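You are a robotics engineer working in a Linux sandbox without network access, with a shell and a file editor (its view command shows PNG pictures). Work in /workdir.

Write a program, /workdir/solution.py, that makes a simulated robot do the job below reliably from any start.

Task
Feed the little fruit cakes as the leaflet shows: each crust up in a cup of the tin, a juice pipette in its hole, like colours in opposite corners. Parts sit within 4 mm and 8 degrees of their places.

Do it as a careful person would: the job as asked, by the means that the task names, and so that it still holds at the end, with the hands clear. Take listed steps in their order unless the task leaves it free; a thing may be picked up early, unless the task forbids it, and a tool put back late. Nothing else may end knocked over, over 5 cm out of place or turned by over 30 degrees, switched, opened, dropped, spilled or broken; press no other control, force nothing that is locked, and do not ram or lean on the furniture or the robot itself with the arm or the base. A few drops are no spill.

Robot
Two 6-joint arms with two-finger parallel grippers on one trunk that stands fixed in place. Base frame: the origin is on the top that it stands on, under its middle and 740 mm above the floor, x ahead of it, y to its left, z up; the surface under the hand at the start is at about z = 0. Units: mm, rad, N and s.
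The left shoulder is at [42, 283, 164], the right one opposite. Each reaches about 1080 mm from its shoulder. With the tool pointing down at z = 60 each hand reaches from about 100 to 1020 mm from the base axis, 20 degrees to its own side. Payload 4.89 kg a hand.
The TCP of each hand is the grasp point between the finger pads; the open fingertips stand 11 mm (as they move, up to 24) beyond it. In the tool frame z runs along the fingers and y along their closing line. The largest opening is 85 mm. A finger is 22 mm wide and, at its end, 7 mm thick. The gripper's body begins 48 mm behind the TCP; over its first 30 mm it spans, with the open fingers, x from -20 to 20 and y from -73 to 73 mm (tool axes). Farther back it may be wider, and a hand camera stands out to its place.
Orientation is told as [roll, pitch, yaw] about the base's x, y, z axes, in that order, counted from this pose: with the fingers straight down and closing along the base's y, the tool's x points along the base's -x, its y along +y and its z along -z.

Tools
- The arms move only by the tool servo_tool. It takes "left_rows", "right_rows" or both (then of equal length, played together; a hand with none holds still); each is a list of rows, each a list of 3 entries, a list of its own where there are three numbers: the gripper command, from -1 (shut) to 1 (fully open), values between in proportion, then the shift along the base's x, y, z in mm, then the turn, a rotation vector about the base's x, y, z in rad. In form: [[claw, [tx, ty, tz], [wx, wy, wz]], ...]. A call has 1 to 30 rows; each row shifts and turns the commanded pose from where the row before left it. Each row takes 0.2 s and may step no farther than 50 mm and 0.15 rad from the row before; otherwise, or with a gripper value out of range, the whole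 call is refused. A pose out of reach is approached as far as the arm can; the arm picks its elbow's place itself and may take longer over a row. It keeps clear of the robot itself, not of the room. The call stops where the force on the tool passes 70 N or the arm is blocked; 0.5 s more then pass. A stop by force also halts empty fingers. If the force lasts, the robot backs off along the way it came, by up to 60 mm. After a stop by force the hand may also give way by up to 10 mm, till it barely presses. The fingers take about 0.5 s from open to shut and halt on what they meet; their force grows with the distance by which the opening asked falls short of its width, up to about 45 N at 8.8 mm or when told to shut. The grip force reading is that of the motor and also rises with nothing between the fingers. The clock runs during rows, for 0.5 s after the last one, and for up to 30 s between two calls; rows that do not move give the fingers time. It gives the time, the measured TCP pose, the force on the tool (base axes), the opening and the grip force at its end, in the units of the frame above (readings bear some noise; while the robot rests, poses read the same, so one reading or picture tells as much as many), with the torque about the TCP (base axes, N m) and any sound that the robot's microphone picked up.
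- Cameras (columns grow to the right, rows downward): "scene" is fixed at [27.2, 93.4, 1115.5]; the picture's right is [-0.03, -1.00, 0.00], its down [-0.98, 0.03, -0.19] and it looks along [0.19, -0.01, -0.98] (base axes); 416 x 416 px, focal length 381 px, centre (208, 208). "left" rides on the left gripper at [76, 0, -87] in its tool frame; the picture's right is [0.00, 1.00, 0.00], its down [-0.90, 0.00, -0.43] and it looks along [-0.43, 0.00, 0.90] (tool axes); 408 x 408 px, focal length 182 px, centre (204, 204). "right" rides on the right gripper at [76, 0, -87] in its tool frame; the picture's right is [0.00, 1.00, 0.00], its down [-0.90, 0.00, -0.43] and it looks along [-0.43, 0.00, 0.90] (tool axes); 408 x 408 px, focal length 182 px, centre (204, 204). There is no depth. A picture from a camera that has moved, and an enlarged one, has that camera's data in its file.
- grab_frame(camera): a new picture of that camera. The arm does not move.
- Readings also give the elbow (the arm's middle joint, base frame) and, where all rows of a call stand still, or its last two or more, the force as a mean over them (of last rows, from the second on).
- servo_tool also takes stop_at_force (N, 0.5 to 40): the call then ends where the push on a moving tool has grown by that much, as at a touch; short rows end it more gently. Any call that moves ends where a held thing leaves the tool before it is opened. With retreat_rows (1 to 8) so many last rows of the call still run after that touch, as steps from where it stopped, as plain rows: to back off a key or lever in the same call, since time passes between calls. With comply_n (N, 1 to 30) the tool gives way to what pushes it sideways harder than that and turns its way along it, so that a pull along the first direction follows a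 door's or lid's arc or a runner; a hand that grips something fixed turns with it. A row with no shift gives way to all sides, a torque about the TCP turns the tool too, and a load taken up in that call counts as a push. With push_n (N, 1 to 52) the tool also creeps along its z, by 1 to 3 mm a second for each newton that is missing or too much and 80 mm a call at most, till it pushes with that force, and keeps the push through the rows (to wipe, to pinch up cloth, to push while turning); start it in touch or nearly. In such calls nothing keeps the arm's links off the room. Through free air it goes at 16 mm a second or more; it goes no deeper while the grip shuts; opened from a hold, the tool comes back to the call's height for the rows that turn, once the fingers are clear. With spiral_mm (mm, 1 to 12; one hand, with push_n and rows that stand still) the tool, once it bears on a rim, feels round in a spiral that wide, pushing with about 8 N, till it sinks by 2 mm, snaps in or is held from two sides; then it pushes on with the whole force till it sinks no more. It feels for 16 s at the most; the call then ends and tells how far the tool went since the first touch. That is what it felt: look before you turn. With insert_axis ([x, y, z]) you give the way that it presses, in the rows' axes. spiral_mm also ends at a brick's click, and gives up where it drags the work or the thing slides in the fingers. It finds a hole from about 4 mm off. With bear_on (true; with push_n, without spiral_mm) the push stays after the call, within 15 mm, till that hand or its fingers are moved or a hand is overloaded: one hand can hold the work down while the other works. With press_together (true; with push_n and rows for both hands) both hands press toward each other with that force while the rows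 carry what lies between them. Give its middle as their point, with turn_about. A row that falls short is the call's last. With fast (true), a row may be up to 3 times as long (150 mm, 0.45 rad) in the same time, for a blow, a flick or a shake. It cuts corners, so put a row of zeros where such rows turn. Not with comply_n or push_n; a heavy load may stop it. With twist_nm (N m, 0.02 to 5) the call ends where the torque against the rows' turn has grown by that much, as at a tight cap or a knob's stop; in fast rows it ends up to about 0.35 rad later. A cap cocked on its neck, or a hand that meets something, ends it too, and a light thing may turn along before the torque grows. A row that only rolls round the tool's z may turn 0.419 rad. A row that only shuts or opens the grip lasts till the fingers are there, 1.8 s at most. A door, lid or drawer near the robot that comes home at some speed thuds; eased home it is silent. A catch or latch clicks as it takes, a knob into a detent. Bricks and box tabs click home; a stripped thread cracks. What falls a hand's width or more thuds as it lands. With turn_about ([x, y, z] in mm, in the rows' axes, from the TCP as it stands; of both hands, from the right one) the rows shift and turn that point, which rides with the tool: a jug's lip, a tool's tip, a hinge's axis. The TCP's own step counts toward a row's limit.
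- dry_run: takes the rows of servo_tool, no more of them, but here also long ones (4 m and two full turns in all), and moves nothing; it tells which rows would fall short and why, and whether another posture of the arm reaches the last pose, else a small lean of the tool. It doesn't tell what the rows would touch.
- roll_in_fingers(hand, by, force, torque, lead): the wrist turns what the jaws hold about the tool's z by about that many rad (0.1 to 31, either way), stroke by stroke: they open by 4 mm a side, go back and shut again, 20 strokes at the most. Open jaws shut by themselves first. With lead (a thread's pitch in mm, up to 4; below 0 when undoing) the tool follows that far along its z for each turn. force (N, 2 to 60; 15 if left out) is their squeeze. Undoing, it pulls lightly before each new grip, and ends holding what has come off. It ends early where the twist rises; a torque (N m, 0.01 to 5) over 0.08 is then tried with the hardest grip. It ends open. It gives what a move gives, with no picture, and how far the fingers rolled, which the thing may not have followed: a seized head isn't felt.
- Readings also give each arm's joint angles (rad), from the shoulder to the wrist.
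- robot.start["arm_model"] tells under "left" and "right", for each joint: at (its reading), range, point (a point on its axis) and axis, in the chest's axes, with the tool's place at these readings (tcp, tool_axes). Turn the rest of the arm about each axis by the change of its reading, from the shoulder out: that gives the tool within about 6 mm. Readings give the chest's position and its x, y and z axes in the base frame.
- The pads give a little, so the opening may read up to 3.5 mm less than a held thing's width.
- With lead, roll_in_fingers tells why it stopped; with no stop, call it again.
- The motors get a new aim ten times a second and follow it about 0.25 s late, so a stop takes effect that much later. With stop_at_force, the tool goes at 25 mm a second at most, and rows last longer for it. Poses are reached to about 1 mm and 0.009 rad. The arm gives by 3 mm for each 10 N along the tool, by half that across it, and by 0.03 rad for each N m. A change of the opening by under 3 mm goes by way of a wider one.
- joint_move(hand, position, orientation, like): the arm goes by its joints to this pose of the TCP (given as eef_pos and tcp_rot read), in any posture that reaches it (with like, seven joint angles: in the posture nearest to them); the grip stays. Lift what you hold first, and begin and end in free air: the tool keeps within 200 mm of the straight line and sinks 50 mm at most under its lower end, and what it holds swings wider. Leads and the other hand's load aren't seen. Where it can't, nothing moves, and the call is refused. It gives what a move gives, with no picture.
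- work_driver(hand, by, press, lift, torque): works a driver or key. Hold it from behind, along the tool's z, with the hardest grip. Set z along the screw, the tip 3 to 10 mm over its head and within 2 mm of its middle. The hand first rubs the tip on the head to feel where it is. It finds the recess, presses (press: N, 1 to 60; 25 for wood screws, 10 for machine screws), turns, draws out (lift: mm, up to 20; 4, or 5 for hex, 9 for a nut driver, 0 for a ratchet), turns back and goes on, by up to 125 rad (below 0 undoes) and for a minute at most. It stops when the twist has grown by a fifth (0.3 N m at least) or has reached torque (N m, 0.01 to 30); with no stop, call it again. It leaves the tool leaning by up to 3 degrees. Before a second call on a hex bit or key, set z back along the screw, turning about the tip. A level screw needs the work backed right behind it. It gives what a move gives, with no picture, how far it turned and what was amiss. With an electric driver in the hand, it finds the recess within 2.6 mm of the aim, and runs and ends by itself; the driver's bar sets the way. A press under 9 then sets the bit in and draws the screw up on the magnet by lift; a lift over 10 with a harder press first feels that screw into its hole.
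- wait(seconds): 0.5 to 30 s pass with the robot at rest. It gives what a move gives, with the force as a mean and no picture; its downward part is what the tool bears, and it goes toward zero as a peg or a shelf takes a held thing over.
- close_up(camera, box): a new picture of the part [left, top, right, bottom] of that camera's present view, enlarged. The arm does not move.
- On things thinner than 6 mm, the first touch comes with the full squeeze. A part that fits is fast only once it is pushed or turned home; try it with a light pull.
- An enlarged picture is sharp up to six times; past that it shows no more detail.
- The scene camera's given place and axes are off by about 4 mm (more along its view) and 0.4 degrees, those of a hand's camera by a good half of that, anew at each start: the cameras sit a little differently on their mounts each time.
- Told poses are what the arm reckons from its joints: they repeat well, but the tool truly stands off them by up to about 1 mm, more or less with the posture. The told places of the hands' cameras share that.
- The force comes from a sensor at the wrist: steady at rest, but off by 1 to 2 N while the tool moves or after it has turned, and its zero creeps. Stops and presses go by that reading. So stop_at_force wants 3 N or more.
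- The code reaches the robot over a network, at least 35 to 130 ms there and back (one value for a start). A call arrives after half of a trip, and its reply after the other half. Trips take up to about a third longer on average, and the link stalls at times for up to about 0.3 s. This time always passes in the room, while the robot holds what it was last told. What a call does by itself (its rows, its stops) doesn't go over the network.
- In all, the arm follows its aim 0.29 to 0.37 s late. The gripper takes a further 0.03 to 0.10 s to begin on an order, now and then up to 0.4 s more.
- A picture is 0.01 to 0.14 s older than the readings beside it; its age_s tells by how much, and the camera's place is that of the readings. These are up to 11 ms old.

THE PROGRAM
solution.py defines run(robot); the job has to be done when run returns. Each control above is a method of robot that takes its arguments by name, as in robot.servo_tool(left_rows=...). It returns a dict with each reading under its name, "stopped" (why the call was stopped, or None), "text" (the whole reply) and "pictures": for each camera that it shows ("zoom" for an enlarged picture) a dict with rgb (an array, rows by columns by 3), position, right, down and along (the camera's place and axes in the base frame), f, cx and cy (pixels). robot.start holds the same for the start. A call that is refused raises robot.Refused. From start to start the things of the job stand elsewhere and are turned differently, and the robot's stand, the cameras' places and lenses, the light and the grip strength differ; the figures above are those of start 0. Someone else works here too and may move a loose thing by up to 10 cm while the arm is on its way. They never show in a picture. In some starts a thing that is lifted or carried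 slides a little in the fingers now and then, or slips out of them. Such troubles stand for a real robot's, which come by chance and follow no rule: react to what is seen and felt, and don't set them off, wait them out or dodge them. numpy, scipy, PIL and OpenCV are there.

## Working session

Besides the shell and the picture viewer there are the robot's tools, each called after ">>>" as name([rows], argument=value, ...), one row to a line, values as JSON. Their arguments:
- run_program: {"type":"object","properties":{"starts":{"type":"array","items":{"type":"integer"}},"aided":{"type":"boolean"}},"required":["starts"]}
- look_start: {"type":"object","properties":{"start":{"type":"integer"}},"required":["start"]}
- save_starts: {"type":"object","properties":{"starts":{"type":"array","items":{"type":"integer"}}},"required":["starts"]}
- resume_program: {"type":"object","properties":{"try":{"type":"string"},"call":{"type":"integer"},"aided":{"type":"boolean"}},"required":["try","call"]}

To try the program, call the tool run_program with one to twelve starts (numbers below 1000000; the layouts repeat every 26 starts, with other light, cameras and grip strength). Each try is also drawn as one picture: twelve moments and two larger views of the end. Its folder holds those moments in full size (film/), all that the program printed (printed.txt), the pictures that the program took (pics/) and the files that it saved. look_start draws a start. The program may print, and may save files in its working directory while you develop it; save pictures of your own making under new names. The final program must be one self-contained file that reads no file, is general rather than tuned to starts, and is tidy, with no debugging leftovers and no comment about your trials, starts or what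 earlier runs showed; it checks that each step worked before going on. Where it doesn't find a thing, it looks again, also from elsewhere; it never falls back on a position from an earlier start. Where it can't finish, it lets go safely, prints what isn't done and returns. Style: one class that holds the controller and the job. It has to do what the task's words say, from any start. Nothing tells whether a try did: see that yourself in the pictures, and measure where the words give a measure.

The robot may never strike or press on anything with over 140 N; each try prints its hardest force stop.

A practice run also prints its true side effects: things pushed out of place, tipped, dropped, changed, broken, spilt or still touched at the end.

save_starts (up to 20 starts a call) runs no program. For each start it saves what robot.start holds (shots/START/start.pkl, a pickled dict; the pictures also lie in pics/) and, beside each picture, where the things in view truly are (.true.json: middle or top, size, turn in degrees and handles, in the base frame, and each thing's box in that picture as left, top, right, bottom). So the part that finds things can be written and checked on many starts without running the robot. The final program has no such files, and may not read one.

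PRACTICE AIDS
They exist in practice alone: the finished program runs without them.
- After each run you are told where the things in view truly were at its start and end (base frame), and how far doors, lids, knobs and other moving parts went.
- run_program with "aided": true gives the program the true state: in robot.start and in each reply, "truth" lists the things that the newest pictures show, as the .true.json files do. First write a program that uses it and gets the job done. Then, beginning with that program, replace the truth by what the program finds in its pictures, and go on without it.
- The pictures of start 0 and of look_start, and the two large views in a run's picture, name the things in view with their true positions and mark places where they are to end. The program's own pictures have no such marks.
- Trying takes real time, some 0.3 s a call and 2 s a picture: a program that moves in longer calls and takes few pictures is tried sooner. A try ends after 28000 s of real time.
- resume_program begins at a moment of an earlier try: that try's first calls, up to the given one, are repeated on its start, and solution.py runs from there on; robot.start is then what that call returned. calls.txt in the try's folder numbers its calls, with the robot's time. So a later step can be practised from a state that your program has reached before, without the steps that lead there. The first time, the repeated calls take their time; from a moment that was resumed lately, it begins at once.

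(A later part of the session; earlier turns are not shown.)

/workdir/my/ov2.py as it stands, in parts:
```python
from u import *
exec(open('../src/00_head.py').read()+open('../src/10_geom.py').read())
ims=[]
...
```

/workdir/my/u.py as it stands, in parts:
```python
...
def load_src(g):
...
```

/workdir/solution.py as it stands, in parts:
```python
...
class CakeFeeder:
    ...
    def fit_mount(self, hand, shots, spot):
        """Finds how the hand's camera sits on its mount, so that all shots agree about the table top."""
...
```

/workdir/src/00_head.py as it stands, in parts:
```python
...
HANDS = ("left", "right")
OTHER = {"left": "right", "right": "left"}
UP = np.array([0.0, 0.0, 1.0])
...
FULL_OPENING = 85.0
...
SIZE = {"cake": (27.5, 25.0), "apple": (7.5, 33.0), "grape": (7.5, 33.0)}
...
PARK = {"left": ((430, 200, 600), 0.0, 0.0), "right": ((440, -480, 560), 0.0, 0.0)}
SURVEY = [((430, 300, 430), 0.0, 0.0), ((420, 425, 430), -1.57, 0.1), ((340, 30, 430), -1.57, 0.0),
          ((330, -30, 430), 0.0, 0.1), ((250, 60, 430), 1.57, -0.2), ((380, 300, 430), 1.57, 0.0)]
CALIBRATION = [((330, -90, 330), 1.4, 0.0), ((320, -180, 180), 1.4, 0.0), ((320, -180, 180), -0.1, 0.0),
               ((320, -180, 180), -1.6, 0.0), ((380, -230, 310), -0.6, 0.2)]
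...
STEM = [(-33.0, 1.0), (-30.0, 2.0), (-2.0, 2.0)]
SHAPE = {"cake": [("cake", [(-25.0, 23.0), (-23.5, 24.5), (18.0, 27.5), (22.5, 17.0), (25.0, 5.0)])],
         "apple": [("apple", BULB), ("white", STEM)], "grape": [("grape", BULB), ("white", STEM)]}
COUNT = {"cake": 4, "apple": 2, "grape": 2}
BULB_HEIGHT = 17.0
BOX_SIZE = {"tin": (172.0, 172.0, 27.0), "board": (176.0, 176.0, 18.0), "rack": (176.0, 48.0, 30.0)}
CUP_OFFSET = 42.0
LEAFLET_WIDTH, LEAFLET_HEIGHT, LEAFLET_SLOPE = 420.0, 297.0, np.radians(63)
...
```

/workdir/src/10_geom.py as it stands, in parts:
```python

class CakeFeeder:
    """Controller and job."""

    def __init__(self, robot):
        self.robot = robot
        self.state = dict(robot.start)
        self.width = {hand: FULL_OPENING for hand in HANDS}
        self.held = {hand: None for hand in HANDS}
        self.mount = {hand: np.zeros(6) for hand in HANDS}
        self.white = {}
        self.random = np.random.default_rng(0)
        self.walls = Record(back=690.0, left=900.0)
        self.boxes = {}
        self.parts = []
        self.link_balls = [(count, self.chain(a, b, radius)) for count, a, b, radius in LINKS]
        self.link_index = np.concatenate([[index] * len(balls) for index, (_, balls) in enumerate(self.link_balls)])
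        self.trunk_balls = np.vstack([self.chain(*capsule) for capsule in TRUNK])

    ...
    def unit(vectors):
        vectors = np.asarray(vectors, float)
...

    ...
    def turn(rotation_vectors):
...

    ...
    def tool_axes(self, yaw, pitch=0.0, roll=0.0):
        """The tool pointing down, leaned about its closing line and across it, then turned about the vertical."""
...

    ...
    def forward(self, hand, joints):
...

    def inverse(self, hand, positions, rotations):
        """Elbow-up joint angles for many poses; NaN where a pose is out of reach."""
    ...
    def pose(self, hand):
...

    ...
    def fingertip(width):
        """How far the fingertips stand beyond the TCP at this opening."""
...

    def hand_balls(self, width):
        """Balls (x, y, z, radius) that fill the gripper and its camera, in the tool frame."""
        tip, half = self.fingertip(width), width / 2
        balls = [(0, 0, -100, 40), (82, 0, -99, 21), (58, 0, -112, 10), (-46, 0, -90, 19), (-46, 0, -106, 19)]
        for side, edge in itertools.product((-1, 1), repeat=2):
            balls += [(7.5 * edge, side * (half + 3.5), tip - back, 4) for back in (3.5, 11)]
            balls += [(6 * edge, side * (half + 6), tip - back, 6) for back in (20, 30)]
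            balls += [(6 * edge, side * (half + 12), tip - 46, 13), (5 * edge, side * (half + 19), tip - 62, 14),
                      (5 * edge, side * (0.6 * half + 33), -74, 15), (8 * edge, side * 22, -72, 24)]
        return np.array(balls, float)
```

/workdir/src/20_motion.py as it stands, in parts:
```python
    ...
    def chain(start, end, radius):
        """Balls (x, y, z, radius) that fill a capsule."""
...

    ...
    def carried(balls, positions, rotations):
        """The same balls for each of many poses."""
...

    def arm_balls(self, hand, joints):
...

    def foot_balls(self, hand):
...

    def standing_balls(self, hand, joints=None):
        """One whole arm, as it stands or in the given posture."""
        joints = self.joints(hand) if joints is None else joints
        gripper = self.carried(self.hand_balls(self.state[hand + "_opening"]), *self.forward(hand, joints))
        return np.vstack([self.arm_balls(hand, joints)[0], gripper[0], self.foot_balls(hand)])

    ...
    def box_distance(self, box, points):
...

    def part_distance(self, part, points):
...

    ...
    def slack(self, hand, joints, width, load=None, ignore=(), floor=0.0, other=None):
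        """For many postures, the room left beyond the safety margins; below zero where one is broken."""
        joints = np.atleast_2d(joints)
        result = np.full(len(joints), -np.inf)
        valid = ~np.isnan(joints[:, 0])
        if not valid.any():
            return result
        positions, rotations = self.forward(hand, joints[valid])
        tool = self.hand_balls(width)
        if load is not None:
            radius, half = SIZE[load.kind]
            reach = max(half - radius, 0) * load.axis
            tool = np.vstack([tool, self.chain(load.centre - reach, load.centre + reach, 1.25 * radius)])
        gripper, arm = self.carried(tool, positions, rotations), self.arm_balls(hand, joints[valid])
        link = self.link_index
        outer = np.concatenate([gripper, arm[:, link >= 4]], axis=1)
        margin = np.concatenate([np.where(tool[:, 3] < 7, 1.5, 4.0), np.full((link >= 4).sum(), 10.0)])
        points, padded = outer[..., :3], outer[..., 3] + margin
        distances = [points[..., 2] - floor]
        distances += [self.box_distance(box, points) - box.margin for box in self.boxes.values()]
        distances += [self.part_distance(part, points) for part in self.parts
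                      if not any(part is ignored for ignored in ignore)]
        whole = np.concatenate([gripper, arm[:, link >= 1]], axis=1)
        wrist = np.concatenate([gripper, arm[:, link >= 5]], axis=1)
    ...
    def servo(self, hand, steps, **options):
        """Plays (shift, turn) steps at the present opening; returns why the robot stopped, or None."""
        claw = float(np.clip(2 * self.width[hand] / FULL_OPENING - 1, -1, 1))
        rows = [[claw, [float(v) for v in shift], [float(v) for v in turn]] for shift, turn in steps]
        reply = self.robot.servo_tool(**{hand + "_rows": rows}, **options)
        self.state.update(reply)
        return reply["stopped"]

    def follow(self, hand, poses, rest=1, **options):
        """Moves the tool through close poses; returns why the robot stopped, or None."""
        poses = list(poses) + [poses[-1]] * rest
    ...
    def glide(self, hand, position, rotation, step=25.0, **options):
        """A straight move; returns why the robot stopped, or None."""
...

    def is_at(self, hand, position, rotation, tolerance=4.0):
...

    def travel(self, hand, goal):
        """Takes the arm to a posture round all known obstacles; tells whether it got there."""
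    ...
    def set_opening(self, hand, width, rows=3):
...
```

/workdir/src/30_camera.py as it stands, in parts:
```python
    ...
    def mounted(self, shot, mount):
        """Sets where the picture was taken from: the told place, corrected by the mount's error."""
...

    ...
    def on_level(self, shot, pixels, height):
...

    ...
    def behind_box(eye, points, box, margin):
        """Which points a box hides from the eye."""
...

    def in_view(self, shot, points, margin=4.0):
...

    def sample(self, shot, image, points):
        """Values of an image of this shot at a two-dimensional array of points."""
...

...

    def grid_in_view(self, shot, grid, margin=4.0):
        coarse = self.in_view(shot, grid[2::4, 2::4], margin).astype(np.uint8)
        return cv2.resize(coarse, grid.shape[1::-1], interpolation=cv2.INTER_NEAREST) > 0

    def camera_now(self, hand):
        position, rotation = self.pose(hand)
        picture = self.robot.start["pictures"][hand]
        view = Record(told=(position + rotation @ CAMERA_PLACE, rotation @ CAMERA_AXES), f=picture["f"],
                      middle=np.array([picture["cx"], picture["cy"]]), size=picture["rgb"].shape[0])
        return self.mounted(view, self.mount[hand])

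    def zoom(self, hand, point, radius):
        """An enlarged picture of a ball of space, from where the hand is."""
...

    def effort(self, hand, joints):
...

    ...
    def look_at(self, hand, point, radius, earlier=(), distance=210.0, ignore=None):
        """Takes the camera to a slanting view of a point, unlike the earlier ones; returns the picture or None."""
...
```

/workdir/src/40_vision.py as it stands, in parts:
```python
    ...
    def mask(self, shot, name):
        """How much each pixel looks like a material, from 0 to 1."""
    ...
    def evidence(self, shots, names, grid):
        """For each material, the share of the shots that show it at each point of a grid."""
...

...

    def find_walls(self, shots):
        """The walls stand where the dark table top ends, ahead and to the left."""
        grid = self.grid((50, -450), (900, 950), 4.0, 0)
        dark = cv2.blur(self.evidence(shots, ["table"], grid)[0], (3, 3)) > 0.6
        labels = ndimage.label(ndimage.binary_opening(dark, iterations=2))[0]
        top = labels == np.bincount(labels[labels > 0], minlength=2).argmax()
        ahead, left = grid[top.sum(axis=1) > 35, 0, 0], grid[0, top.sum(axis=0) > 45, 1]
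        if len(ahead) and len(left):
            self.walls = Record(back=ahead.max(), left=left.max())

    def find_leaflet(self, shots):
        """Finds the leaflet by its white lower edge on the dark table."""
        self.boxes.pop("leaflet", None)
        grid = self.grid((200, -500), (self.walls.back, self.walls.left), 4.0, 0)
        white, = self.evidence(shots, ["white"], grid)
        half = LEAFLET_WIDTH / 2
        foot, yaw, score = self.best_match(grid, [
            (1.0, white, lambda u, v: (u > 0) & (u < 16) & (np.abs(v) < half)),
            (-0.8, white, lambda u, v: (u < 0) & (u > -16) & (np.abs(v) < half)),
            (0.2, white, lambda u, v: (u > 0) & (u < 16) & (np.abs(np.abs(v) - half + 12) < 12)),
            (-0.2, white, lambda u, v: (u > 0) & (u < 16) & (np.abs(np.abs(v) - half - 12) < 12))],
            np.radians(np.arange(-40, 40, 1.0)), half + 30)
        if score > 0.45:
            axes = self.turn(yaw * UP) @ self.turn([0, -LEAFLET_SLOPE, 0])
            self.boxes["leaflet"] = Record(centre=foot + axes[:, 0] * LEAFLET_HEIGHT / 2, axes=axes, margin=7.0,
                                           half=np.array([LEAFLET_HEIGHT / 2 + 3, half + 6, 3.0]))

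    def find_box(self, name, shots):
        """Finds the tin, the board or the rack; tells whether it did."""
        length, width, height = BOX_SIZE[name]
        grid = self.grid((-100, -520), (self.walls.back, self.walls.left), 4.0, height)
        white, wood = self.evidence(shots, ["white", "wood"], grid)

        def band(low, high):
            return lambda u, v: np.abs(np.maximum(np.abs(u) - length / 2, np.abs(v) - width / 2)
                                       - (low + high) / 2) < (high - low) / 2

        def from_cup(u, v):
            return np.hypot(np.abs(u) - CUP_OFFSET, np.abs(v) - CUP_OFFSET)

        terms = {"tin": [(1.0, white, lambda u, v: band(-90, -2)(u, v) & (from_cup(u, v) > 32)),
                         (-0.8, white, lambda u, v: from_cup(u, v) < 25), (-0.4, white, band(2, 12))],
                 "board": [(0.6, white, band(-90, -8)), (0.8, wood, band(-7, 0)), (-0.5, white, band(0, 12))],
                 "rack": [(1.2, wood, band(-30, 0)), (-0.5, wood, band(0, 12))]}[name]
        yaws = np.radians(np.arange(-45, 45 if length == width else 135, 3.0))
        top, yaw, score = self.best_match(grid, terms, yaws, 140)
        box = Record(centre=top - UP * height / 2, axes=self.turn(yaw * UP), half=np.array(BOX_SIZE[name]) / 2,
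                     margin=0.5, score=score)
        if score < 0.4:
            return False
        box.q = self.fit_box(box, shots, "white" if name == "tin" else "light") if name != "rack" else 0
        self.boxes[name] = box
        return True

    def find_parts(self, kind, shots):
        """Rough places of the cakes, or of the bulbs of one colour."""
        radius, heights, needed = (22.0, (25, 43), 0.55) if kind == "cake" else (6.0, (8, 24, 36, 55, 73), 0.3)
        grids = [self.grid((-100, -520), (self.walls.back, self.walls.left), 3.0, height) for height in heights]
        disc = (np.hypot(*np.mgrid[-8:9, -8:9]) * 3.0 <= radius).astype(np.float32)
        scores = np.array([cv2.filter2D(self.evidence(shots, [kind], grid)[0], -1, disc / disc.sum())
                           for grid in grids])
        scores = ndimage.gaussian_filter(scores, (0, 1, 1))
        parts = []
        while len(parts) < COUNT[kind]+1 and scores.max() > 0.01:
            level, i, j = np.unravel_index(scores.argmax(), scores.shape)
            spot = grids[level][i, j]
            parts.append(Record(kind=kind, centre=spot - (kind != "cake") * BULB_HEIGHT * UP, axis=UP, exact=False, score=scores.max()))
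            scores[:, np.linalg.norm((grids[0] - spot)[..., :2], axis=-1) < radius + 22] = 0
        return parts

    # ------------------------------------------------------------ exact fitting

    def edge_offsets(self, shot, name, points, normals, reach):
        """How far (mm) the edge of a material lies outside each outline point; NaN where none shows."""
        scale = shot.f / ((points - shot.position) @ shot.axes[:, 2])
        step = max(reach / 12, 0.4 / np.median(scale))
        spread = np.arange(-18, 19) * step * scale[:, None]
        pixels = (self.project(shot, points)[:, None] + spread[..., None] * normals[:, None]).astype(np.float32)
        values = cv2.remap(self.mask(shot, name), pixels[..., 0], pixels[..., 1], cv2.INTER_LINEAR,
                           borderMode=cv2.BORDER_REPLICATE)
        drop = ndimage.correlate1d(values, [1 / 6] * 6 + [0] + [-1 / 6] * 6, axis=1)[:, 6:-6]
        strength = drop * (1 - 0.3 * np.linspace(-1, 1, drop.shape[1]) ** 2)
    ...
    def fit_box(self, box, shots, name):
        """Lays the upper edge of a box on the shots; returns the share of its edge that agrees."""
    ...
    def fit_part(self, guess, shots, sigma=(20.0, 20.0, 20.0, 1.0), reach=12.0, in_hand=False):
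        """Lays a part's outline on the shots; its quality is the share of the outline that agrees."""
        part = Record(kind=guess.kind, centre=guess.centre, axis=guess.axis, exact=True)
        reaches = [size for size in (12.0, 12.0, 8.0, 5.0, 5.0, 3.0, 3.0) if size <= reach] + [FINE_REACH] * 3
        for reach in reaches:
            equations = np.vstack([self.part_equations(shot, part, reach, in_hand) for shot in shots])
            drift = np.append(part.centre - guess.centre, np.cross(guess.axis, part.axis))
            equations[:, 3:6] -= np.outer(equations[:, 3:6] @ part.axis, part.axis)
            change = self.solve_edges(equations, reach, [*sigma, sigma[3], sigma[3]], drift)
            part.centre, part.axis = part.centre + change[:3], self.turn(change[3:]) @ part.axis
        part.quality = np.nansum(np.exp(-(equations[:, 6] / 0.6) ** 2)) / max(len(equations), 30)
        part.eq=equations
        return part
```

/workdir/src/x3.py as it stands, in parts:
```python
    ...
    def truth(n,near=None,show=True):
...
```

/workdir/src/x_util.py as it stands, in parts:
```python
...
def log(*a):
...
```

View /workdir/my/a.png

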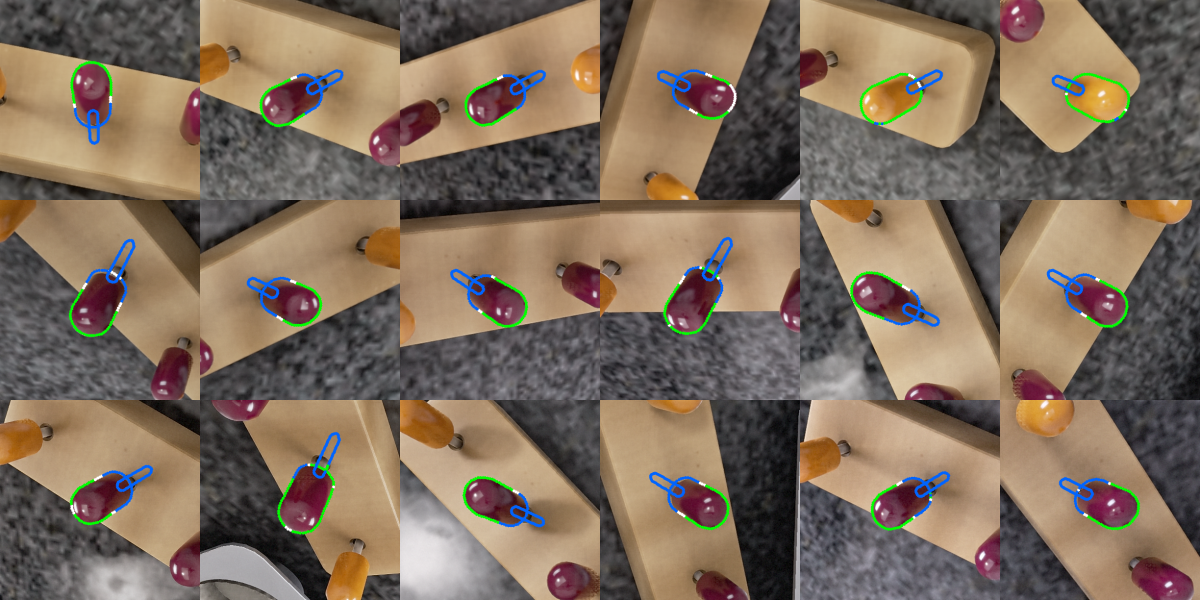

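```bash
cd /workdir/src; python3 - <<'E'
import re
def sub(f,a,b,n=1):
    s=open(f).read(); assert a in s,(f,a); open(f,'w').write(s.replace(a,b))
def cut(f,a,b,new):
    s=open(f).read(); i=s.index(a); j=s.index(b,i); open(f,'w').write(s[:i]+new+s[j:])
open('../my/ed.py','w').write('''
def sub(f,a,b):
    f='/workdir/src/'+f; s=open(f).read(); assert s.count(a)==1,(f,a,s.count(a)); open(f,'w').write(s.replace(a,b))
def cut(f,a,b,new):
    f='/workdir/src/'+f; s=open(f).read(); i=s.index(a); j=s.index(b,i+1) if b else len(s); open(f,'w').write(s[:i]+new+s[j:])
''')
sub('00_head.py','(-23.5, 24.5), (18.0, 27.5), (22.5, 17.0), (25.0, 5.0)','(-23.5, 24.55), (18.0, 27.6), (22.9, 17.0), (25.2, 5.0)')
sub('10_geom.py','''

class CakeFeeder:
    """Controller and job."""
''','''

class CakeFeeder:
    """The controller and the job. A step that fails raises RuntimeError; the job then looks again and goes on."""
''')
sub('10_geom.py','''        self.walls = Record(back=690.0, left=900.0)
        self.boxes = {}
''','''        self.calibrated = set()
        # Until the room has been seen, the arms keep near the trunk and above anything that may stand on the table.
        self.walls = Record(back=680.0, left=540.0)
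        self.boxes = {"unseen": Record(centre=np.zeros(3), axes=np.eye(3), half=np.array([2e3, 2e3, 300]), margin=0)}
        self.doubtful = []
''')
cut('30_camera.py','    def grid_in_view','    def camera_now','''    def grid_in_view(self, shot, grid):
        """Which points of a grid near the table top the shot shows."""
        key = ("in view", "leaflet" in self.boxes)
        if key not in shot.masks:
            rows, columns = shot.rgb.shape[:2]
            pixels = np.stack(np.meshgrid(np.arange(2, columns, 4), np.arange(2, rows, 4)), axis=-1)
            seen = self.in_view(shot, self.on_level(shot, pixels, 20)).astype(np.uint8)
            seen[[0, -1]] = seen[:, [0, -1]] = 0
            shot.masks[key] = cv2.resize(seen, (columns, rows), interpolation=cv2.INTER_NEAREST)
        return self.sample(shot, shot.masks[key], grid) > 0

''')
sub('20_motion.py','''        gripper = self.carried(self.hand_balls(self.state[hand + "_opening"]), *self.forward(hand, joints))
        return np.vstack([self.arm_balls(hand, joints)[0], gripper[0], self.foot_balls(hand)])''','''        tool = self.hand_balls(self.state[hand + "_opening"], self.held[hand])
        return np.vstack([self.arm_balls(hand, joints)[0], self.carried(tool, *self.forward(hand, joints))[0],
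                          self.foot_balls(hand)])''')
cut('20_motion.py','        tool = self.hand_balls(width)\n','        gripper, arm =','        tool = self.hand_balls(width, load)\n')
sub('10_geom.py','''    def hand_balls(self, width):
        """Balls (x, y, z, radius) that fill the gripper and its camera, in the tool frame."""''','''    def hand_balls(self, width, load=None):
        """Balls (x, y, z, radius) that fill the gripper, its camera and its load, in the tool frame."""''')
sub('10_geom.py','''        return np.array(balls, float)
''','''        if load is not None:
            radius, half_length = SIZE[load.kind]
            reach = max(half_length - radius, 0) * load.axis
            balls += list(self.chain(load.centre - reach, load.centre + reach, 1.25 * radius))
        return np.array(balls, float)

''')
sub('20_motion.py','''        self.state.update(reply)
''','''        self.state.update(reply)
        for side in HANDS:
            if self.state[side + "_opening"] < self.width[side] + 2:
                self.held[side] = None
''')
cut('40_vision.py','    def find_walls','    def find_leaflet','''    def find_walls(self, shots):
        """The walls stand where the dark, speckled table top ends, ahead and to the left."""
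        for shot in shots:
            grey = np.log(cv2.cvtColor(shot.rgb, cv2.COLOR_RGB2GRAY).astype(np.float32) + 10)
            specks = cv2.blur(np.abs(cv2.GaussianBlur(grey, (0, 0), 0.8) - cv2.GaussianBlur(grey, (0, 0), 2)), (5, 5))
            dark = self.mask(shot, "table")
            shot.masks["speckled"] = dark * (specks > 0.45 * np.median(specks[:len(dark) // 2][dark[:len(dark) // 2] > 0.5]))
        grid = self.grid((50, -450), (900, 950), 4.0, 0)
        top = ndimage.binary_opening(cv2.blur(self.evidence(shots, ["speckled"], grid)[0], (3, 3)) > 0.6, iterations=2)
        ahead, left = grid[top.sum(axis=1) > 35, 0, 0], grid[0, top.sum(axis=0) > 45, 1]
        if len(ahead) and len(left):
            self.walls = Record(back=ahead.max(), left=left.max())

''')
cut('40_vision.py','    def find_parts','    # ------------------------------------------------------------ exact','''    def find_parts(self, kind, shots):
        """Rough places of the bodies of all parts of one kind: where the most shots show their colour."""
        radius, heights, needed = (30.0, (25, 43), 0.55) if kind == "cake" else (7.0, (8, 22, 36, 55, 73), 0.3)
        grids = [self.grid((-100, -900), (self.walls.back, self.walls.left), 3.0, height) for height in heights]
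        disc = (np.hypot(*np.mgrid[-10:11, -10:11]) * 3.0 <= radius).astype(np.float32)
        scores = np.array([cv2.filter2D(self.evidence(shots, [kind], grid)[0], -1, disc / disc.sum())
                           for grid in grids])

        def near(spot, distance):
            return np.linalg.norm((grids[0] - spot)[..., :2], axis=-1) < distance

        for part in self.doubtful:
            if part.kind == kind:
                scores[:, near(self.body(part), 15)] *= 0.7
        spots = []
        while len(spots) < COUNT[kind] and scores.max() > needed:
            level, i, j = np.unravel_index(scores.argmax(), scores.shape)
            spots.append(grids[level][i, j])
            scores[:, near(spots[-1], radius + 18)] = 0
        return spots

    @staticmethod
    def body(part):
        """The middle of a part's coloured body: the whole of a cake, the bulb of a pipette."""
        return part.centre + BODY_HEIGHT[part.kind] * part.axis

''')
sub('40_vision.py','''                     margin=0.5, score=score)
        if score < 0.4:
            return False
        box.q = self.fit_box(box, shots, "white" if name == "tin" else "light") if name != "rack" else 0
        self.boxes[name] = box
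        return True
''','''                     margin=0.5 if name == "tin" else 1.5)
        if score < 0.4 or self.fit_box(box, shots, "white" if name == "tin" else "light") < 0.25:
            return False
        self.boxes[name] = box
        return True
''')
sub('40_vision.py','        part.eq=equations\n','')
sub('40_vision.py','''        self.boxes.pop("leaflet", None)
''','''        known = self.boxes.pop("leaflet", None)
''')
cut('40_vision.py','        if score > 0.45:','    def find_box','''        if score > 0.45:
            axes = self.turn(yaw * UP) @ self.turn([0, -LEAFLET_SLOPE, 0])
            known = Record(centre=foot + axes[:, 0] * LEAFLET_HEIGHT / 2, axes=axes, margin=7.0,
                           half=np.array([LEAFLET_HEIGHT / 2 + 3, half + 6, 3.0]))
        if known is None:
            raise RuntimeError("the leaflet was not found")
        self.boxes["leaflet"] = known
        self.boxes.pop("unseen", None)

''')
sub('00_head.py','BULB_HEIGHT = 17.0\n','BODY_HEIGHT = {"cake": 0.0, "apple": 17.0, "grape": 17.0}\n')
sub('00_head.py','((420, 425, 430), -1.57, 0.1)','((420, 470, 430), -1.57, 0.1)')
E
cat >> 00_head.py <<'E'
GOOD_FIT = {"cake": 0.55, "apple": 0.33, "grape": 0.3}
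CAKE_SEAT, PIPETTE_SEAT = 27.0, 28.0
HOVER = 142.0
MAX_LEAN = np.radians(62)
# Ways to hold a part: height of the contact on its axis; place of the contact across the pad and behind its tip; cost.
BULB_HOLDS = [(17, 0, 12, 0), (19, 0, 5, 80), (19, 6, 5, 120), (19, -6, 5, 120)]
HOLDS = {"cake": [(15, 0, 10, 0), (2, 0, 13, 0), (15, 5, 7, 80), (15, -5, 7, 80), (2, 5, 6, 150), (2, -5, 6, 150),
                  (-10, 0, 10, 150)], "apple": BULB_HOLDS, "grape": BULB_HOLDS}
SQUEEZE = 7.5
REGRASP_COST = 900.0
E
cat >> 40_vision.py <<'E'
    def recognise(self, kind, shots, point):
        """The best fit of a part near a point, whichever way it stands or lies."""
        offsets = np.stack(np.mgrid[-12:13, -12:13, -12:13], axis=-1) * (4.0 if kind == "cake" else 2.5)
        filled = np.min([self.sample(shot, self.mask(shot, kind), (point + offsets).reshape(25, -1, 3))
                         for shot in shots], axis=0).reshape(25, 25, 25)
        filled = ndimage.gaussian_filter(filled, 3.5 if kind == "cake" else 3.0, mode="constant")
        middle = point + offsets[np.unravel_index(filled.argmax(), filled.shape)]
        level = [np.array([np.cos(yaw), np.sin(yaw), 0]) for yaw in np.radians(range(0, 360, 45))]
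        axes = [UP, -UP] + level + [self.unit(axis + UP) for axis in level[::2]]
        return max((self.fit_part(Record(kind=kind, centre=middle - BODY_HEIGHT[kind] * axis, axis=axis), shots,
                                  reach=12.0 if kind == "cake" else 8.0) for axis in axes), key=lambda fit: fit.quality)

E
cat > 50_plan.py <<'E'
    # ---------------------------------------------------------- choosing grasps

    def part_frames(self, axis, across, spins=(0.0,)):
        """Frames with z along an axis and y towards a direction, spun about that axis."""
        y = self.unit(across - axis * (axis @ across))
        return np.column_stack([np.cross(y, axis), y, axis]) @ self.turn(np.outer(spins, UP))

    def tool_poses(self, grip, part, across=None):
        """Tool poses that bring a part, held as in the grip, to this place: all round it, or closing along a line."""
        if across is None:
            level = np.cross(UP, part.axis) if abs(part.axis[2]) < 0.98 else np.array([0.0, 1.0, 0.0])
            frames = self.part_frames(part.axis, level, np.radians(range(0, 360, 15)))
        else:
            frames = self.part_frames(part.axis, across)
        rotations = frames @ self.part_frames(grip.axis, np.array([0.0, 1.0, 0.0]))[0].T
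        return part.centre - rotations @ grip.centre, rotations

    def grips(self, kind):
        """Ways to hold a part across its diameter, each as the part's place in the tool frame."""
        tip, grips = self.fingertip(2 * SIZE[kind][0]), []
        for angle, (height, across, depth, cost) in itertools.product(np.radians(range(-180, 180, 15)), HOLDS[kind]):
            axis = np.array([np.sin(angle), 0.0, -np.cos(angle)])
            leverage = 12 * abs(height * axis[0]) if kind == "cake" else 0
            grips.append(Record(kind=kind, centre=np.array([across, 0.0, tip - depth]) - height * axis, axis=axis,
                                cost=cost + leverage))
        return grips

    def best_stances(self, hand, cases, ignore=()):
        """For each (grip, place), the cheapest free pose to take or leave the part there from above, or None."""
        if not cases:
            return []
        poses = [self.tool_poses(grip, place) for grip, place in cases]
        case = np.repeat(np.arange(len(cases)), len(poses[0][0]))
        positions, rotations = (np.concatenate(values) for values in zip(*poses))
        rises = np.array([HOVER - place.centre[2] for _, place in cases])[case, None] * UP
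        leans = np.arccos(np.clip(-rotations[:, 2, 2], -1, 1))
        width, parked = 2 * SIZE[cases[0][0].kind][0], self.posture(OTHER[hand], *PARK[OTHER[hand]])
        stances = [None] * len(cases)
        for play, penalty in ((20.0, 0), (9.0, 150)):
            alive = np.flatnonzero(leans < MAX_LEAN)
            cost = penalty + 250 * leans + 250 * leans ** 2
            for share, opening in ((0, width + play), (0, width), (0.2, width + play), (0.55, width + play),
                                   (1, FULL_OPENING)):
                if len(alive) == 0:
                    break
                joints = self.inverse(hand, positions[alive] + share * rises[alive], rotations[alive])
                room = self.slack(hand, joints, opening, ignore=ignore, other=parked)
                cost[alive] += 8 * np.clip(10 - room, 0, 10) + (share == 1) * 0.2 * self.effort(hand, joints)
                alive = alive[room > 3 * share]
            for index in alive:
                if stances[case[index]] is None or cost[index] < stances[case[index]].cost:
                    stances[case[index]] = Record(
                        hand=hand, grip=cases[case[index]][0], place=cases[case[index]][1], cost=cost[index],
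                        position=positions[index], rotation=rotations[index], rise=rises[index], opening=width + play)
        return stances

    def free_spots(self, part):
        """A few roomy places on the table or the board where a part can be set down."""
        spots = self.grid((160, -440), (self.walls.back - 100, self.walls.left - 100), 20.0, 0).reshape(-1, 3)
        others = [other for other in self.parts if other is not part]
        fixed = np.vstack([self.trunk_balls] + [self.foot_balls(hand) for hand in HANDS])
        if "board" in self.boxes:
            board = self.boxes["board"]
            spots = np.vstack([spots, board.centre + self.grid((-30, -30), (31, 31), 30.0, board.half[2])
                               .reshape(-1, 3) @ board.axes.T])
        points = spots + 12 * UP
        room = np.min([self.box_distance(box, points) + 1e3 * (name == "board") * (spots[:, 2] > 0)
                       for name, box in self.boxes.items()] + [self.part_distance(other, points) for other in others]
                      + [(cdist(points, fixed[:, :3]) - fixed[:, 3]).min(axis=1) - 70], axis=0)
        room[self.behind_box(np.array([0.0, 0.0, 100.0]), points, self.boxes["leaflet"], 20.0)] = 0
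        merit = np.minimum(room, 110) - 0.08 * np.linalg.norm(spots - self.boxes["tin"].centre, axis=1)
        chosen = []
        for index in np.argsort(-merit):
            if room[index] > 55 and all(np.linalg.norm(spots[index] - spot) > 90 for spot, _ in chosen):
                chosen.append((spots[index], 3 * (110 - merit[index])))
        return chosen[:7]

    def resting_places(self, part):
        """Places to leave a part at and take it up again by a better grip, each with the cost that then remains."""
        level = [np.array([np.cos(yaw), np.sin(yaw), 0]) for yaw in np.radians(range(0, 360, 60))]
        if part.kind == "cake":
            rests = [(UP, 25.0, 0, 1), (-UP, 25.0, 135, 3)] + [(self.unit(a + 0.07 * UP), 26.3, 45, 2) for a in level]
        else:
            rests = [(axis, 7.3, 45, 1) for axis in level]
        grips, cases = self.grips(part.kind), []
        for (spot, cost), (axis, height, next_angle, moves) in itertools.product(self.free_spots(part), rests):
            place = Record(kind=part.kind, centre=spot + height * UP, axis=axis, cost=cost + moves * REGRASP_COST,
                           seat=None, next_cost=np.inf)
            fitting = [grip for grip in grips if abs(grip.axis[2] + np.cos(np.radians(next_angle))) < 0.01]
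            cases += [(grip, place) for grip in sorted(fitting, key=lambda g: g.cost)[:2 if part.kind == "cake" else 8]]
        for hand in HANDS:
            for stance in filter(None, self.best_stances(hand, cases, [part])):
                stance.place.next_cost = min(stance.place.next_cost, stance.cost + self.change_cost(hand))
        places = list({id(place): place for _, place in cases if place.next_cost < np.inf}.values())
        for place in places:
            place.cost += 0.5 * place.next_cost
        return places

    def change_cost(self, hand):
        return 150 * (hand != self.active) + 200 * (hand not in self.calibrated)

    def cheapest_delivery(self, hand, grips, places, ignore=()):
        """Of all grips and places, the stance that leaves the part at the least total cost, or None."""
        stances = self.best_stances(hand, list(itertools.product(grips, places)), ignore)
        for stance in filter(None, stances):
            stance.cost += stance.grip.cost + stance.place.cost
        return min(filter(None, stances), key=lambda stance: stance.cost, default=None)

    def plan_pick(self, part, seat):
        """The stance to take a part by, so that it can go to its seat or else to a resting place; or None."""
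        options = {}
        for hand in HANDS:
            picks = filter(None, self.best_stances(hand, [(grip, part) for grip in self.grips(part.kind)], [part]))
            options[hand] = [Record(kind=part.kind, centre=pick.grip.centre, axis=pick.grip.axis, pick=pick,
                                    cost=pick.cost + pick.grip.cost + self.change_cost(hand)) for pick in picks]
        plans = [self.cheapest_delivery(hand, options[hand], [seat] if seat else [], [part]) for hand in HANDS]
        if not any(plans) and any(options.values()):
            places = self.resting_places(part)
            for hand in HANDS:
                by_angle = {tuple(grip.axis): grip for grip in sorted(options[hand], key=lambda grip: -grip.cost)}
                plans.append(self.cheapest_delivery(hand, by_angle.values(), places, [part]))
        plan = min(filter(None, plans), key=lambda plan: plan.cost, default=None)
        if plan is None:
            return None
        plan.grip.pick.cost, plan.grip.pick.then = plan.cost, plan
        return plan.grip.pick

E
cat > 60_job.py <<'E'
    # ------------------------------------------------------------ looking round

    def posture(self, hand, position, yaw, pitch):
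        return self.inverse(hand, np.array(position, float), self.tool_axes(yaw, pitch))[0]

    def park(self, hand):
        if not self.travel(hand, self.posture(hand, *PARK[hand])):
            raise RuntimeError(f"the {hand} arm did not get out of the way")

    def use(self, hand):
        """Gives one hand the table: the other arm parks, and this one's camera is calibrated."""
        self.park(OTHER[hand])
        self.active = hand
        if hand not in self.calibrated:
            shots = [self.shoot(hand) for position, yaw, pitch in CALIBRATION
                     if any(self.travel(hand, self.posture(hand, np.add(position, shift), yaw, pitch))
                            for shift in ((0, 0, 0), (-50, 0, 40), (-50, 0, 120)))]
            if len(shots) < 4 or not self.fit_mount(hand, shots, np.array(CALIBRATION[1][0], float)):
                raise RuntimeError(f"the {hand} camera could not be calibrated")
            self.calibrated.add(hand)

    def detail_shots(self, hand):
        """The half of the view that the fingers leave free, enlarged."""
        half = self.robot.start["pictures"][hand]["rgb"].shape[0] // 2
        return [self.shoot(hand, [left, 4, left + half + 8, half + 12]) for left in (0, half - 8)]

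    def survey(self):
        """Looks over the table from above and renews all that is known about it."""
        self.park("right")
        wide, detailed = [], []
        for (x, y, z), yaw, pitch in SURVEY:
            if self.travel("left", self.posture("left", (x, min(y, self.walls.left - 170), z), yaw, pitch)):
                wide.append(self.shoot("left"))
                detailed += self.detail_shots("left")
        if len(wide) < 3:
            raise RuntimeError("the table could not be looked over")
        self.find_walls(wide)
        self.find_leaflet(wide)
        self.use("left")
        for shot in wide + detailed:
            self.mounted(shot, self.mount["left"])
        self.list_parts(detailed)
        if not [self.find_box(name, wide) for name in BOX_SIZE][0]:
            raise RuntimeError("the tin was not found")
        self.search_corners(detailed)

    def missing(self):
        return sum(COUNT.values()) - len(self.parts) - sum(load is not None for load in self.held.values())

    def search_corners(self, shots):
        """Looks from other sides, and at the far ends of the table, while a part is missing."""
        ahead, left = self.walls.back - 90, self.walls.left - 90
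        for x, y in [self.boxes["tin"].centre[:2], (60, 170), (60, left), (ahead, left), (60, -170), (ahead, -300),
                     (300, -420), (ahead, -700), (150, -700)]:
            if self.missing() <= 0:
                return
            hand = "left" if y > -250 else "right"
            self.use(hand)
            views = []
            for _ in range(2):
                views += filter(None, [self.look_at(hand, np.array([x, y, 60.0]), 25.0, views, distance=330.0)])
                shots = shots + self.detail_shots(hand)
            self.list_parts(shots)

    def list_parts(self, shots):
        """Renews the list of parts; one that still is where it was keeps its exact pose."""
        parts = []
        for kind, count in COUNT.items():
            count -= sum(load is not None and load.kind == kind for load in self.held.values())
            for spot in self.find_parts(kind, shots)[:count]:
                known = [part for part in self.parts if part.kind == kind and part.exact
                         and np.linalg.norm((self.body(part) - spot) * [1, 1, 0.3]) < 7]
                parts += known[:1] or [Record(kind=kind, centre=spot - BODY_HEIGHT[kind] * UP, axis=UP, exact=False)]
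        self.parts = parts

    def views_of(self, point, radius, ignore=None, distance=210.0):
        """Yields two views of a ball of space, then three, then four."""
        shots = []
        for hand in (self.active, OTHER[self.active]):
            self.use(hand)
            while len(shots) < 4 and (shot := self.look_at(hand, point, radius, shots, distance, ignore)):
                shots.append(shot)
                if len(shots) > 1:
                    yield shots
            if len(shots) > 1:
                return

    def examine(self, part):
        """Looks closely at a roughly known part to learn its exact pose."""
        for shots in self.views_of(self.body(part), 58.0, part):
            fit = self.recognise(part.kind, shots[-2:], self.body(part))
            twin = any(other is not part and other.exact and np.linalg.norm(other.centre - fit.centre) < 10
                       for other in self.parts)
            if fit.quality > GOOD_FIT[part.kind] and not twin:
                vars(part).update(vars(fit))
                return
            if twin or fit.quality < 0.1:
                break
        self.doubtful.append(part)
        raise RuntimeError(f"no {part.kind} shows where one was expected")

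    def confirm(self, hand, part):
        """Checks from where the hand is that a part has stayed in its place, and corrects that place."""
        fit = self.fit_part(part, [self.zoom(hand, part.centre, 52.0)], sigma=(4.0, 4.0, 0.15, 0.01), reach=5.0)
        if fit.quality < 0.85 * GOOD_FIT[part.kind] or np.linalg.norm(fit.centre - part.centre) > 5:
            part.exact = False
            return False
        vars(part).update(vars(fit))
        return True

    def look_at_load(self, hand):
        """Measures how the held part sits in the fingers."""
        load = self.held[hand]
        if load is None:
            raise RuntimeError("the part is no longer in the fingers")
        position, rotation = self.pose(hand)
        guess = Record(kind=load.kind, centre=position + rotation @ load.centre, axis=rotation @ load.axis)
        shots = [self.zoom(hand, guess.centre, 48.0)]
        fit = self.fit_part(guess, shots, sigma=(3.0, 3.0, 3.0, 0.15), reach=5.0, in_hand=True)
        if fit.quality < 0.65:
            pivot = position + rotation[:, 2] * (self.fingertip(self.width[hand]) - 10)
            for angle, slide in itertools.product((0, 0.2, -0.2, 0.45, -0.45, 0.8, -0.8), (0, 8)):
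                swing = self.turn(angle * rotation[:, 1])
                other = self.fit_part(Record(kind=load.kind, centre=pivot + swing @ (guess.centre - pivot) - slide * UP,
                                             axis=swing @ guess.axis), shots, (6.0, 6.0, 6.0, 0.3), 8.0, in_hand=True)
                fit = other if other.quality > fit.quality + 0.04 else fit
        if fit.quality > GOOD_FIT[load.kind]:
            load.centre, load.axis = (fit.centre - position) @ rotation, fit.axis @ rotation

    # ------------------------------------------------------- picking and placing

    def go_above(self, stance):
        if not self.travel(stance.hand, self.inverse(stance.hand, stance.position + stance.rise, stance.rotation)[0]):
            raise RuntimeError(self.state["stopped"] or "no free way was found")

    def move(self, hand, position, rotation, **options):
        stopped = self.glide(hand, position, rotation, **options)
        if stopped or not self.is_at(hand, position, rotation):
            raise RuntimeError(stopped or "the hand fell short of its aim")

    def pick(self, stance):
        """Takes a part up, and checks that it is in the fingers."""
        hand, part, rotation = stance.hand, stance.place, stance.rotation
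        self.use(hand)
        self.go_above(stance)
        if not self.confirm(hand, part):
            raise RuntimeError(f"the {part.kind} has moved")
        position = self.body(part) - rotation @ self.body(stance.grip)
        part.exact = False
        self.width[hand] = stance.opening
        self.move(hand, position + 45 * UP, rotation)
        self.move(hand, position, rotation, step=5.0, stop_at_force=6)
        width = 2 * SIZE[part.kind][0]
        if abs(self.set_opening(hand, width - SQUEEZE) - width + 0.5) > 4:
            self.set_opening(hand, stance.opening)
            raise RuntimeError(f"the fingers missed the {part.kind}")
        self.parts = [other for other in self.parts if other is not part]
        self.held[hand] = Record(kind=part.kind, centre=stance.grip.centre, axis=stance.grip.axis, cost=0)
        self.move(hand, position + stance.rise, rotation, step=18.0)

    def aim(self, stance, height):
        """Brings the held part this high above its place; returns the tool's pose for the place itself."""
        positions, rotations = self.tool_poses(self.held[stance.hand], stance.place, stance.rotation[:, 1])
        for _ in range(2):
            if not self.is_at(stance.hand, positions[0] + height * UP, rotations[0], tolerance=0.6):
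                self.move(stance.hand, positions[0] + height * UP, rotations[0], step=18.0)
        return positions[0], rotations[0]

    def confirm_seat(self, hand, place):
        """Checks that the cup or the cake below the hand has stayed in its place, and corrects the aim."""
        if place.kind == "cake":
            tin = self.boxes["tin"]
            before = tin.centre
            if self.fit_box(tin, [self.shoot(hand)], "white") < 0.45 or np.linalg.norm(tin.centre - before) > 6:
                raise RuntimeError("the tin has moved")
        elif not self.confirm(hand, self.seated("cake", place.seat)):
            raise RuntimeError("the cake has moved")
        seat = self.seat(place.kind, place.seat)
        if seat is None:
            raise RuntimeError("the cake is not in its cup")
        place.centre = seat.centre

    def place(self, stance):
        """Lowers the held part till it is borne, lets go, and looks at how it stands."""
        hand, place = stance.hand, stance.place
        self.use(hand)
        self.go_above(stance)
        self.look_at_load(hand)
        height = 14.0
        if place.seat is not None:
            self.confirm_seat(hand, place)
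            height = 40.0
        self.aim(stance, height)
        self.look_at_load(hand)
        position, rotation = self.aim(stance, height)
        self.glide(hand, position - 5 * UP, rotation, step=2.5, stop_at_force=3.5)
        if self.held[hand] is None:
            raise RuntimeError(f"the {place.kind} slipped out")
        if place.seat is not None and self.pose(hand)[0][2] > position[2] + 3:
            raise RuntimeError(f"the {place.kind} did not go all the way in")
        self.held[hand] = None
        self.set_opening(hand, stance.opening)
        part = Record(kind=place.kind, centre=place.centre, axis=place.axis, exact=False)
        self.parts.append(part)
        self.move(hand, position + stance.rise, rotation, step=18.0)
        self.set_opening(hand, FULL_OPENING, rows=2)
        if place.seat is not None:
            self.confirm(hand, part)

    def deliver(self, hand, to_seat):
        """Takes the held part to its seat if this grip allows it, else to a resting place."""
        self.look_at_load(hand)
        load = self.held[hand]
        seat = self.next_seat(load) if to_seat else None
        stance = (self.cheapest_delivery(hand, [load], [seat] if seat else [])
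                  or self.cheapest_delivery(hand, [load], self.resting_places(load)))
        if stance is None:
            raise RuntimeError(f"there is nowhere to put the {load.kind}")
        self.place(stance)

    def back_off(self, height):
        """Raises low hands straight up, and opens the empty ones."""
        for hand in HANDS:
            position, rotation = self.pose(hand)
            if position[2] < height - 5:
                self.glide(hand, np.append(position[:2], height), rotation)
            if self.held[hand] is None and self.width[hand] < FULL_OPENING:
                self.set_opening(hand, FULL_OPENING)

    # ------------------------------------------------------------------ the job

    def seat(self, kind, cup):
        """Where a part of this kind belongs in one cup; None for a pipette while that cup has no cake."""
        if kind == "cake":
            tin = self.boxes["tin"]
            centre = tin.centre * [1, 1, 0] + tin.axes @ [*np.multiply(cup, CUP_OFFSET), CAKE_SEAT]
        elif cake := self.seated("cake", cup):
            centre = cake.centre + PIPETTE_SEAT * cake.axis
        else:
            return None
        return Record(kind=kind, centre=centre, axis=UP, seat=cup, cost=0)

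    def seated(self, kind, cup):
        """The part that sits properly in this seat, or None."""
        seat = self.seat(kind, cup)
        return next((part for part in self.parts if seat and part.kind == kind and part.exact
                     and np.linalg.norm(part.centre - seat.centre) < SEAT_DISTANCE
                     and part.axis[2] > np.cos(SEAT_ANGLE)), None)

    def open_steps(self):
        return [step for step in STEPS if "tin" not in self.boxes or not self.seated(*step)]

    def next_seat(self, part):
        """The seat of the leaflet's next step, if it is one for this part and nothing else lies in it."""
        kind, cup = self.open_steps()[0]
        seat, bearer = self.seat(kind, cup), self.seated("cake", cup)
        blocked = any(self.part_distance(other, seat.centre + np.outer((0, 15, 30), UP)).min() < SIZE[kind][0]
                      for other in self.parts if other is not part and other is not bearer)
        return seat if kind == part.kind and not blocked else None

    def on_tin(self, part):
        tin = self.boxes["tin"]
        return bool((np.abs((part.centre - tin.centre) @ tin.axes) < tin.half + 5)[:2].all())

    def do_next_step(self):
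        """Moves one part: to its seat, to a better grip, or out of the way."""
        for part in sorted(self.parts, key=lambda part: part.centre[1]):
            if not part.exact and (part.kind == "cake" or self.on_tin(part)):
                self.examine(part)
        for hand in HANDS:
            if self.held[hand]:
                return self.deliver(hand, to_seat=True)
        if not self.open_steps():
            return None
        kind = self.open_steps()[0][0]
        done = [self.seated(*step) for step in STEPS]
        loose = [part for part in self.parts if not any(part is other for other in done)]
        wanted = [part for part in loose if part.kind == kind]
        wanted.sort(key=lambda part: (part.axis[2] < 0.8, np.linalg.norm(part.centre - self.pose(self.active)[0])))
        strays = [part for part in loose if self.on_tin(part)]
        for part in strays or wanted:
            if not part.exact:
                self.examine(part)
            if stance := self.plan_pick(part, self.next_seat(part)):
                self.pick(stance)
                return self.deliver(stance.hand, to_seat=True)
        if not strays + wanted:
            raise RuntimeError(f"no loose {kind} is in sight")
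        return self.make_room((strays or wanted)[0])

    def make_room(self, part):
        """Sets aside the cake that is most in the way of a part that can't be gripped."""
        for cake in sorted(self.parts, key=lambda other: self.part_distance(other, self.body(part))):
            if cake is not part and cake.kind == "cake" and self.part_distance(cake, self.body(part)) < 70:
                if stance := self.plan_pick(cake, None):
                    self.pick(stance)
                    return self.deliver(stance.hand, to_seat=False)
        part.exact = False
        raise RuntimeError(f"the {part.kind} can't be gripped where it lies")

    def check_result(self):
        """Measures the tin and all that is in it anew, from two sides."""
        tin = self.boxes["tin"]
        shots = next(self.views_of(tin.centre + 60 * UP, 135.0, distance=260.0), None)
        if shots is None or self.fit_box(tin, shots, "white") < 0.45:
            raise RuntimeError("the tin has moved")
        for part in self.parts:
            fit = self.fit_part(part, shots, sigma=(4.0, 4.0, 4.0, 0.03), reach=5.0)
            part.exact = False
            if fit.quality > 0.85 * GOOD_FIT[part.kind]:
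                vars(part).update(vars(fit))

    def work(self):
        surveyed, troubles = False, 0
        for _ in range(MAX_MOVES):
            try:
                if not surveyed:
                    self.survey()
                    surveyed = True
                self.do_next_step()
                if not self.open_steps():
                    self.check_result()
                    if not self.open_steps():
                        return
            except (RuntimeError, self.robot.Refused) as trouble:
                print(f"Looking again: {trouble}.")
                self.back_off(HOVER + 20)
                surveyed, troubles = False, troubles + 1
                if troubles > MAX_TROUBLES:
                    return

    def let_go(self, hand):
        """Sets down what the hand still holds: at a resting place if it can, else right below."""
        try:
            self.deliver(hand, to_seat=False)
        except (RuntimeError, self.robot.Refused):
            if self.held[hand]:
                position, rotation = self.pose(hand)
                self.glide(hand, np.append(position[:2], 25), rotation, step=4.0, stop_at_force=4)
                self.held[hand] = None
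                self.set_opening(hand, self.state[hand + "_opening"] + 12)
            self.back_off(HOVER + 20)

    def run(self):
        self.back_off(SURVEY[0][0][2])
        self.work()
        for hand in HANDS:
            if self.held[hand]:
                self.let_go(hand)
        self.travel(self.active, self.posture(self.active, *PARK[self.active]))
        undone = [f"{kind} in the {CUP_NAMES[cup]} cup" for kind, cup in self.open_steps()]
        print("Not done: " + ", ".join(undone) + "." if undone else "Done: four cakes in the tin, each with its pipette.")
E
cat > 90_run.py <<'E'


def run(robot):
    CakeFeeder(robot).run()
E
cat >> 00_head.py <<'E'
FAR_LEFT, FAR_RIGHT, NEAR_LEFT, NEAR_RIGHT = (1, 1), (1, -1), (-1, 1), (-1, -1)
CUP_NAMES = {FAR_LEFT: "far left", FAR_RIGHT: "far right", NEAR_LEFT: "near left", NEAR_RIGHT: "near right"}
STEPS = [("cake", FAR_RIGHT), ("cake", FAR_LEFT), ("cake", NEAR_RIGHT), ("cake", NEAR_LEFT),
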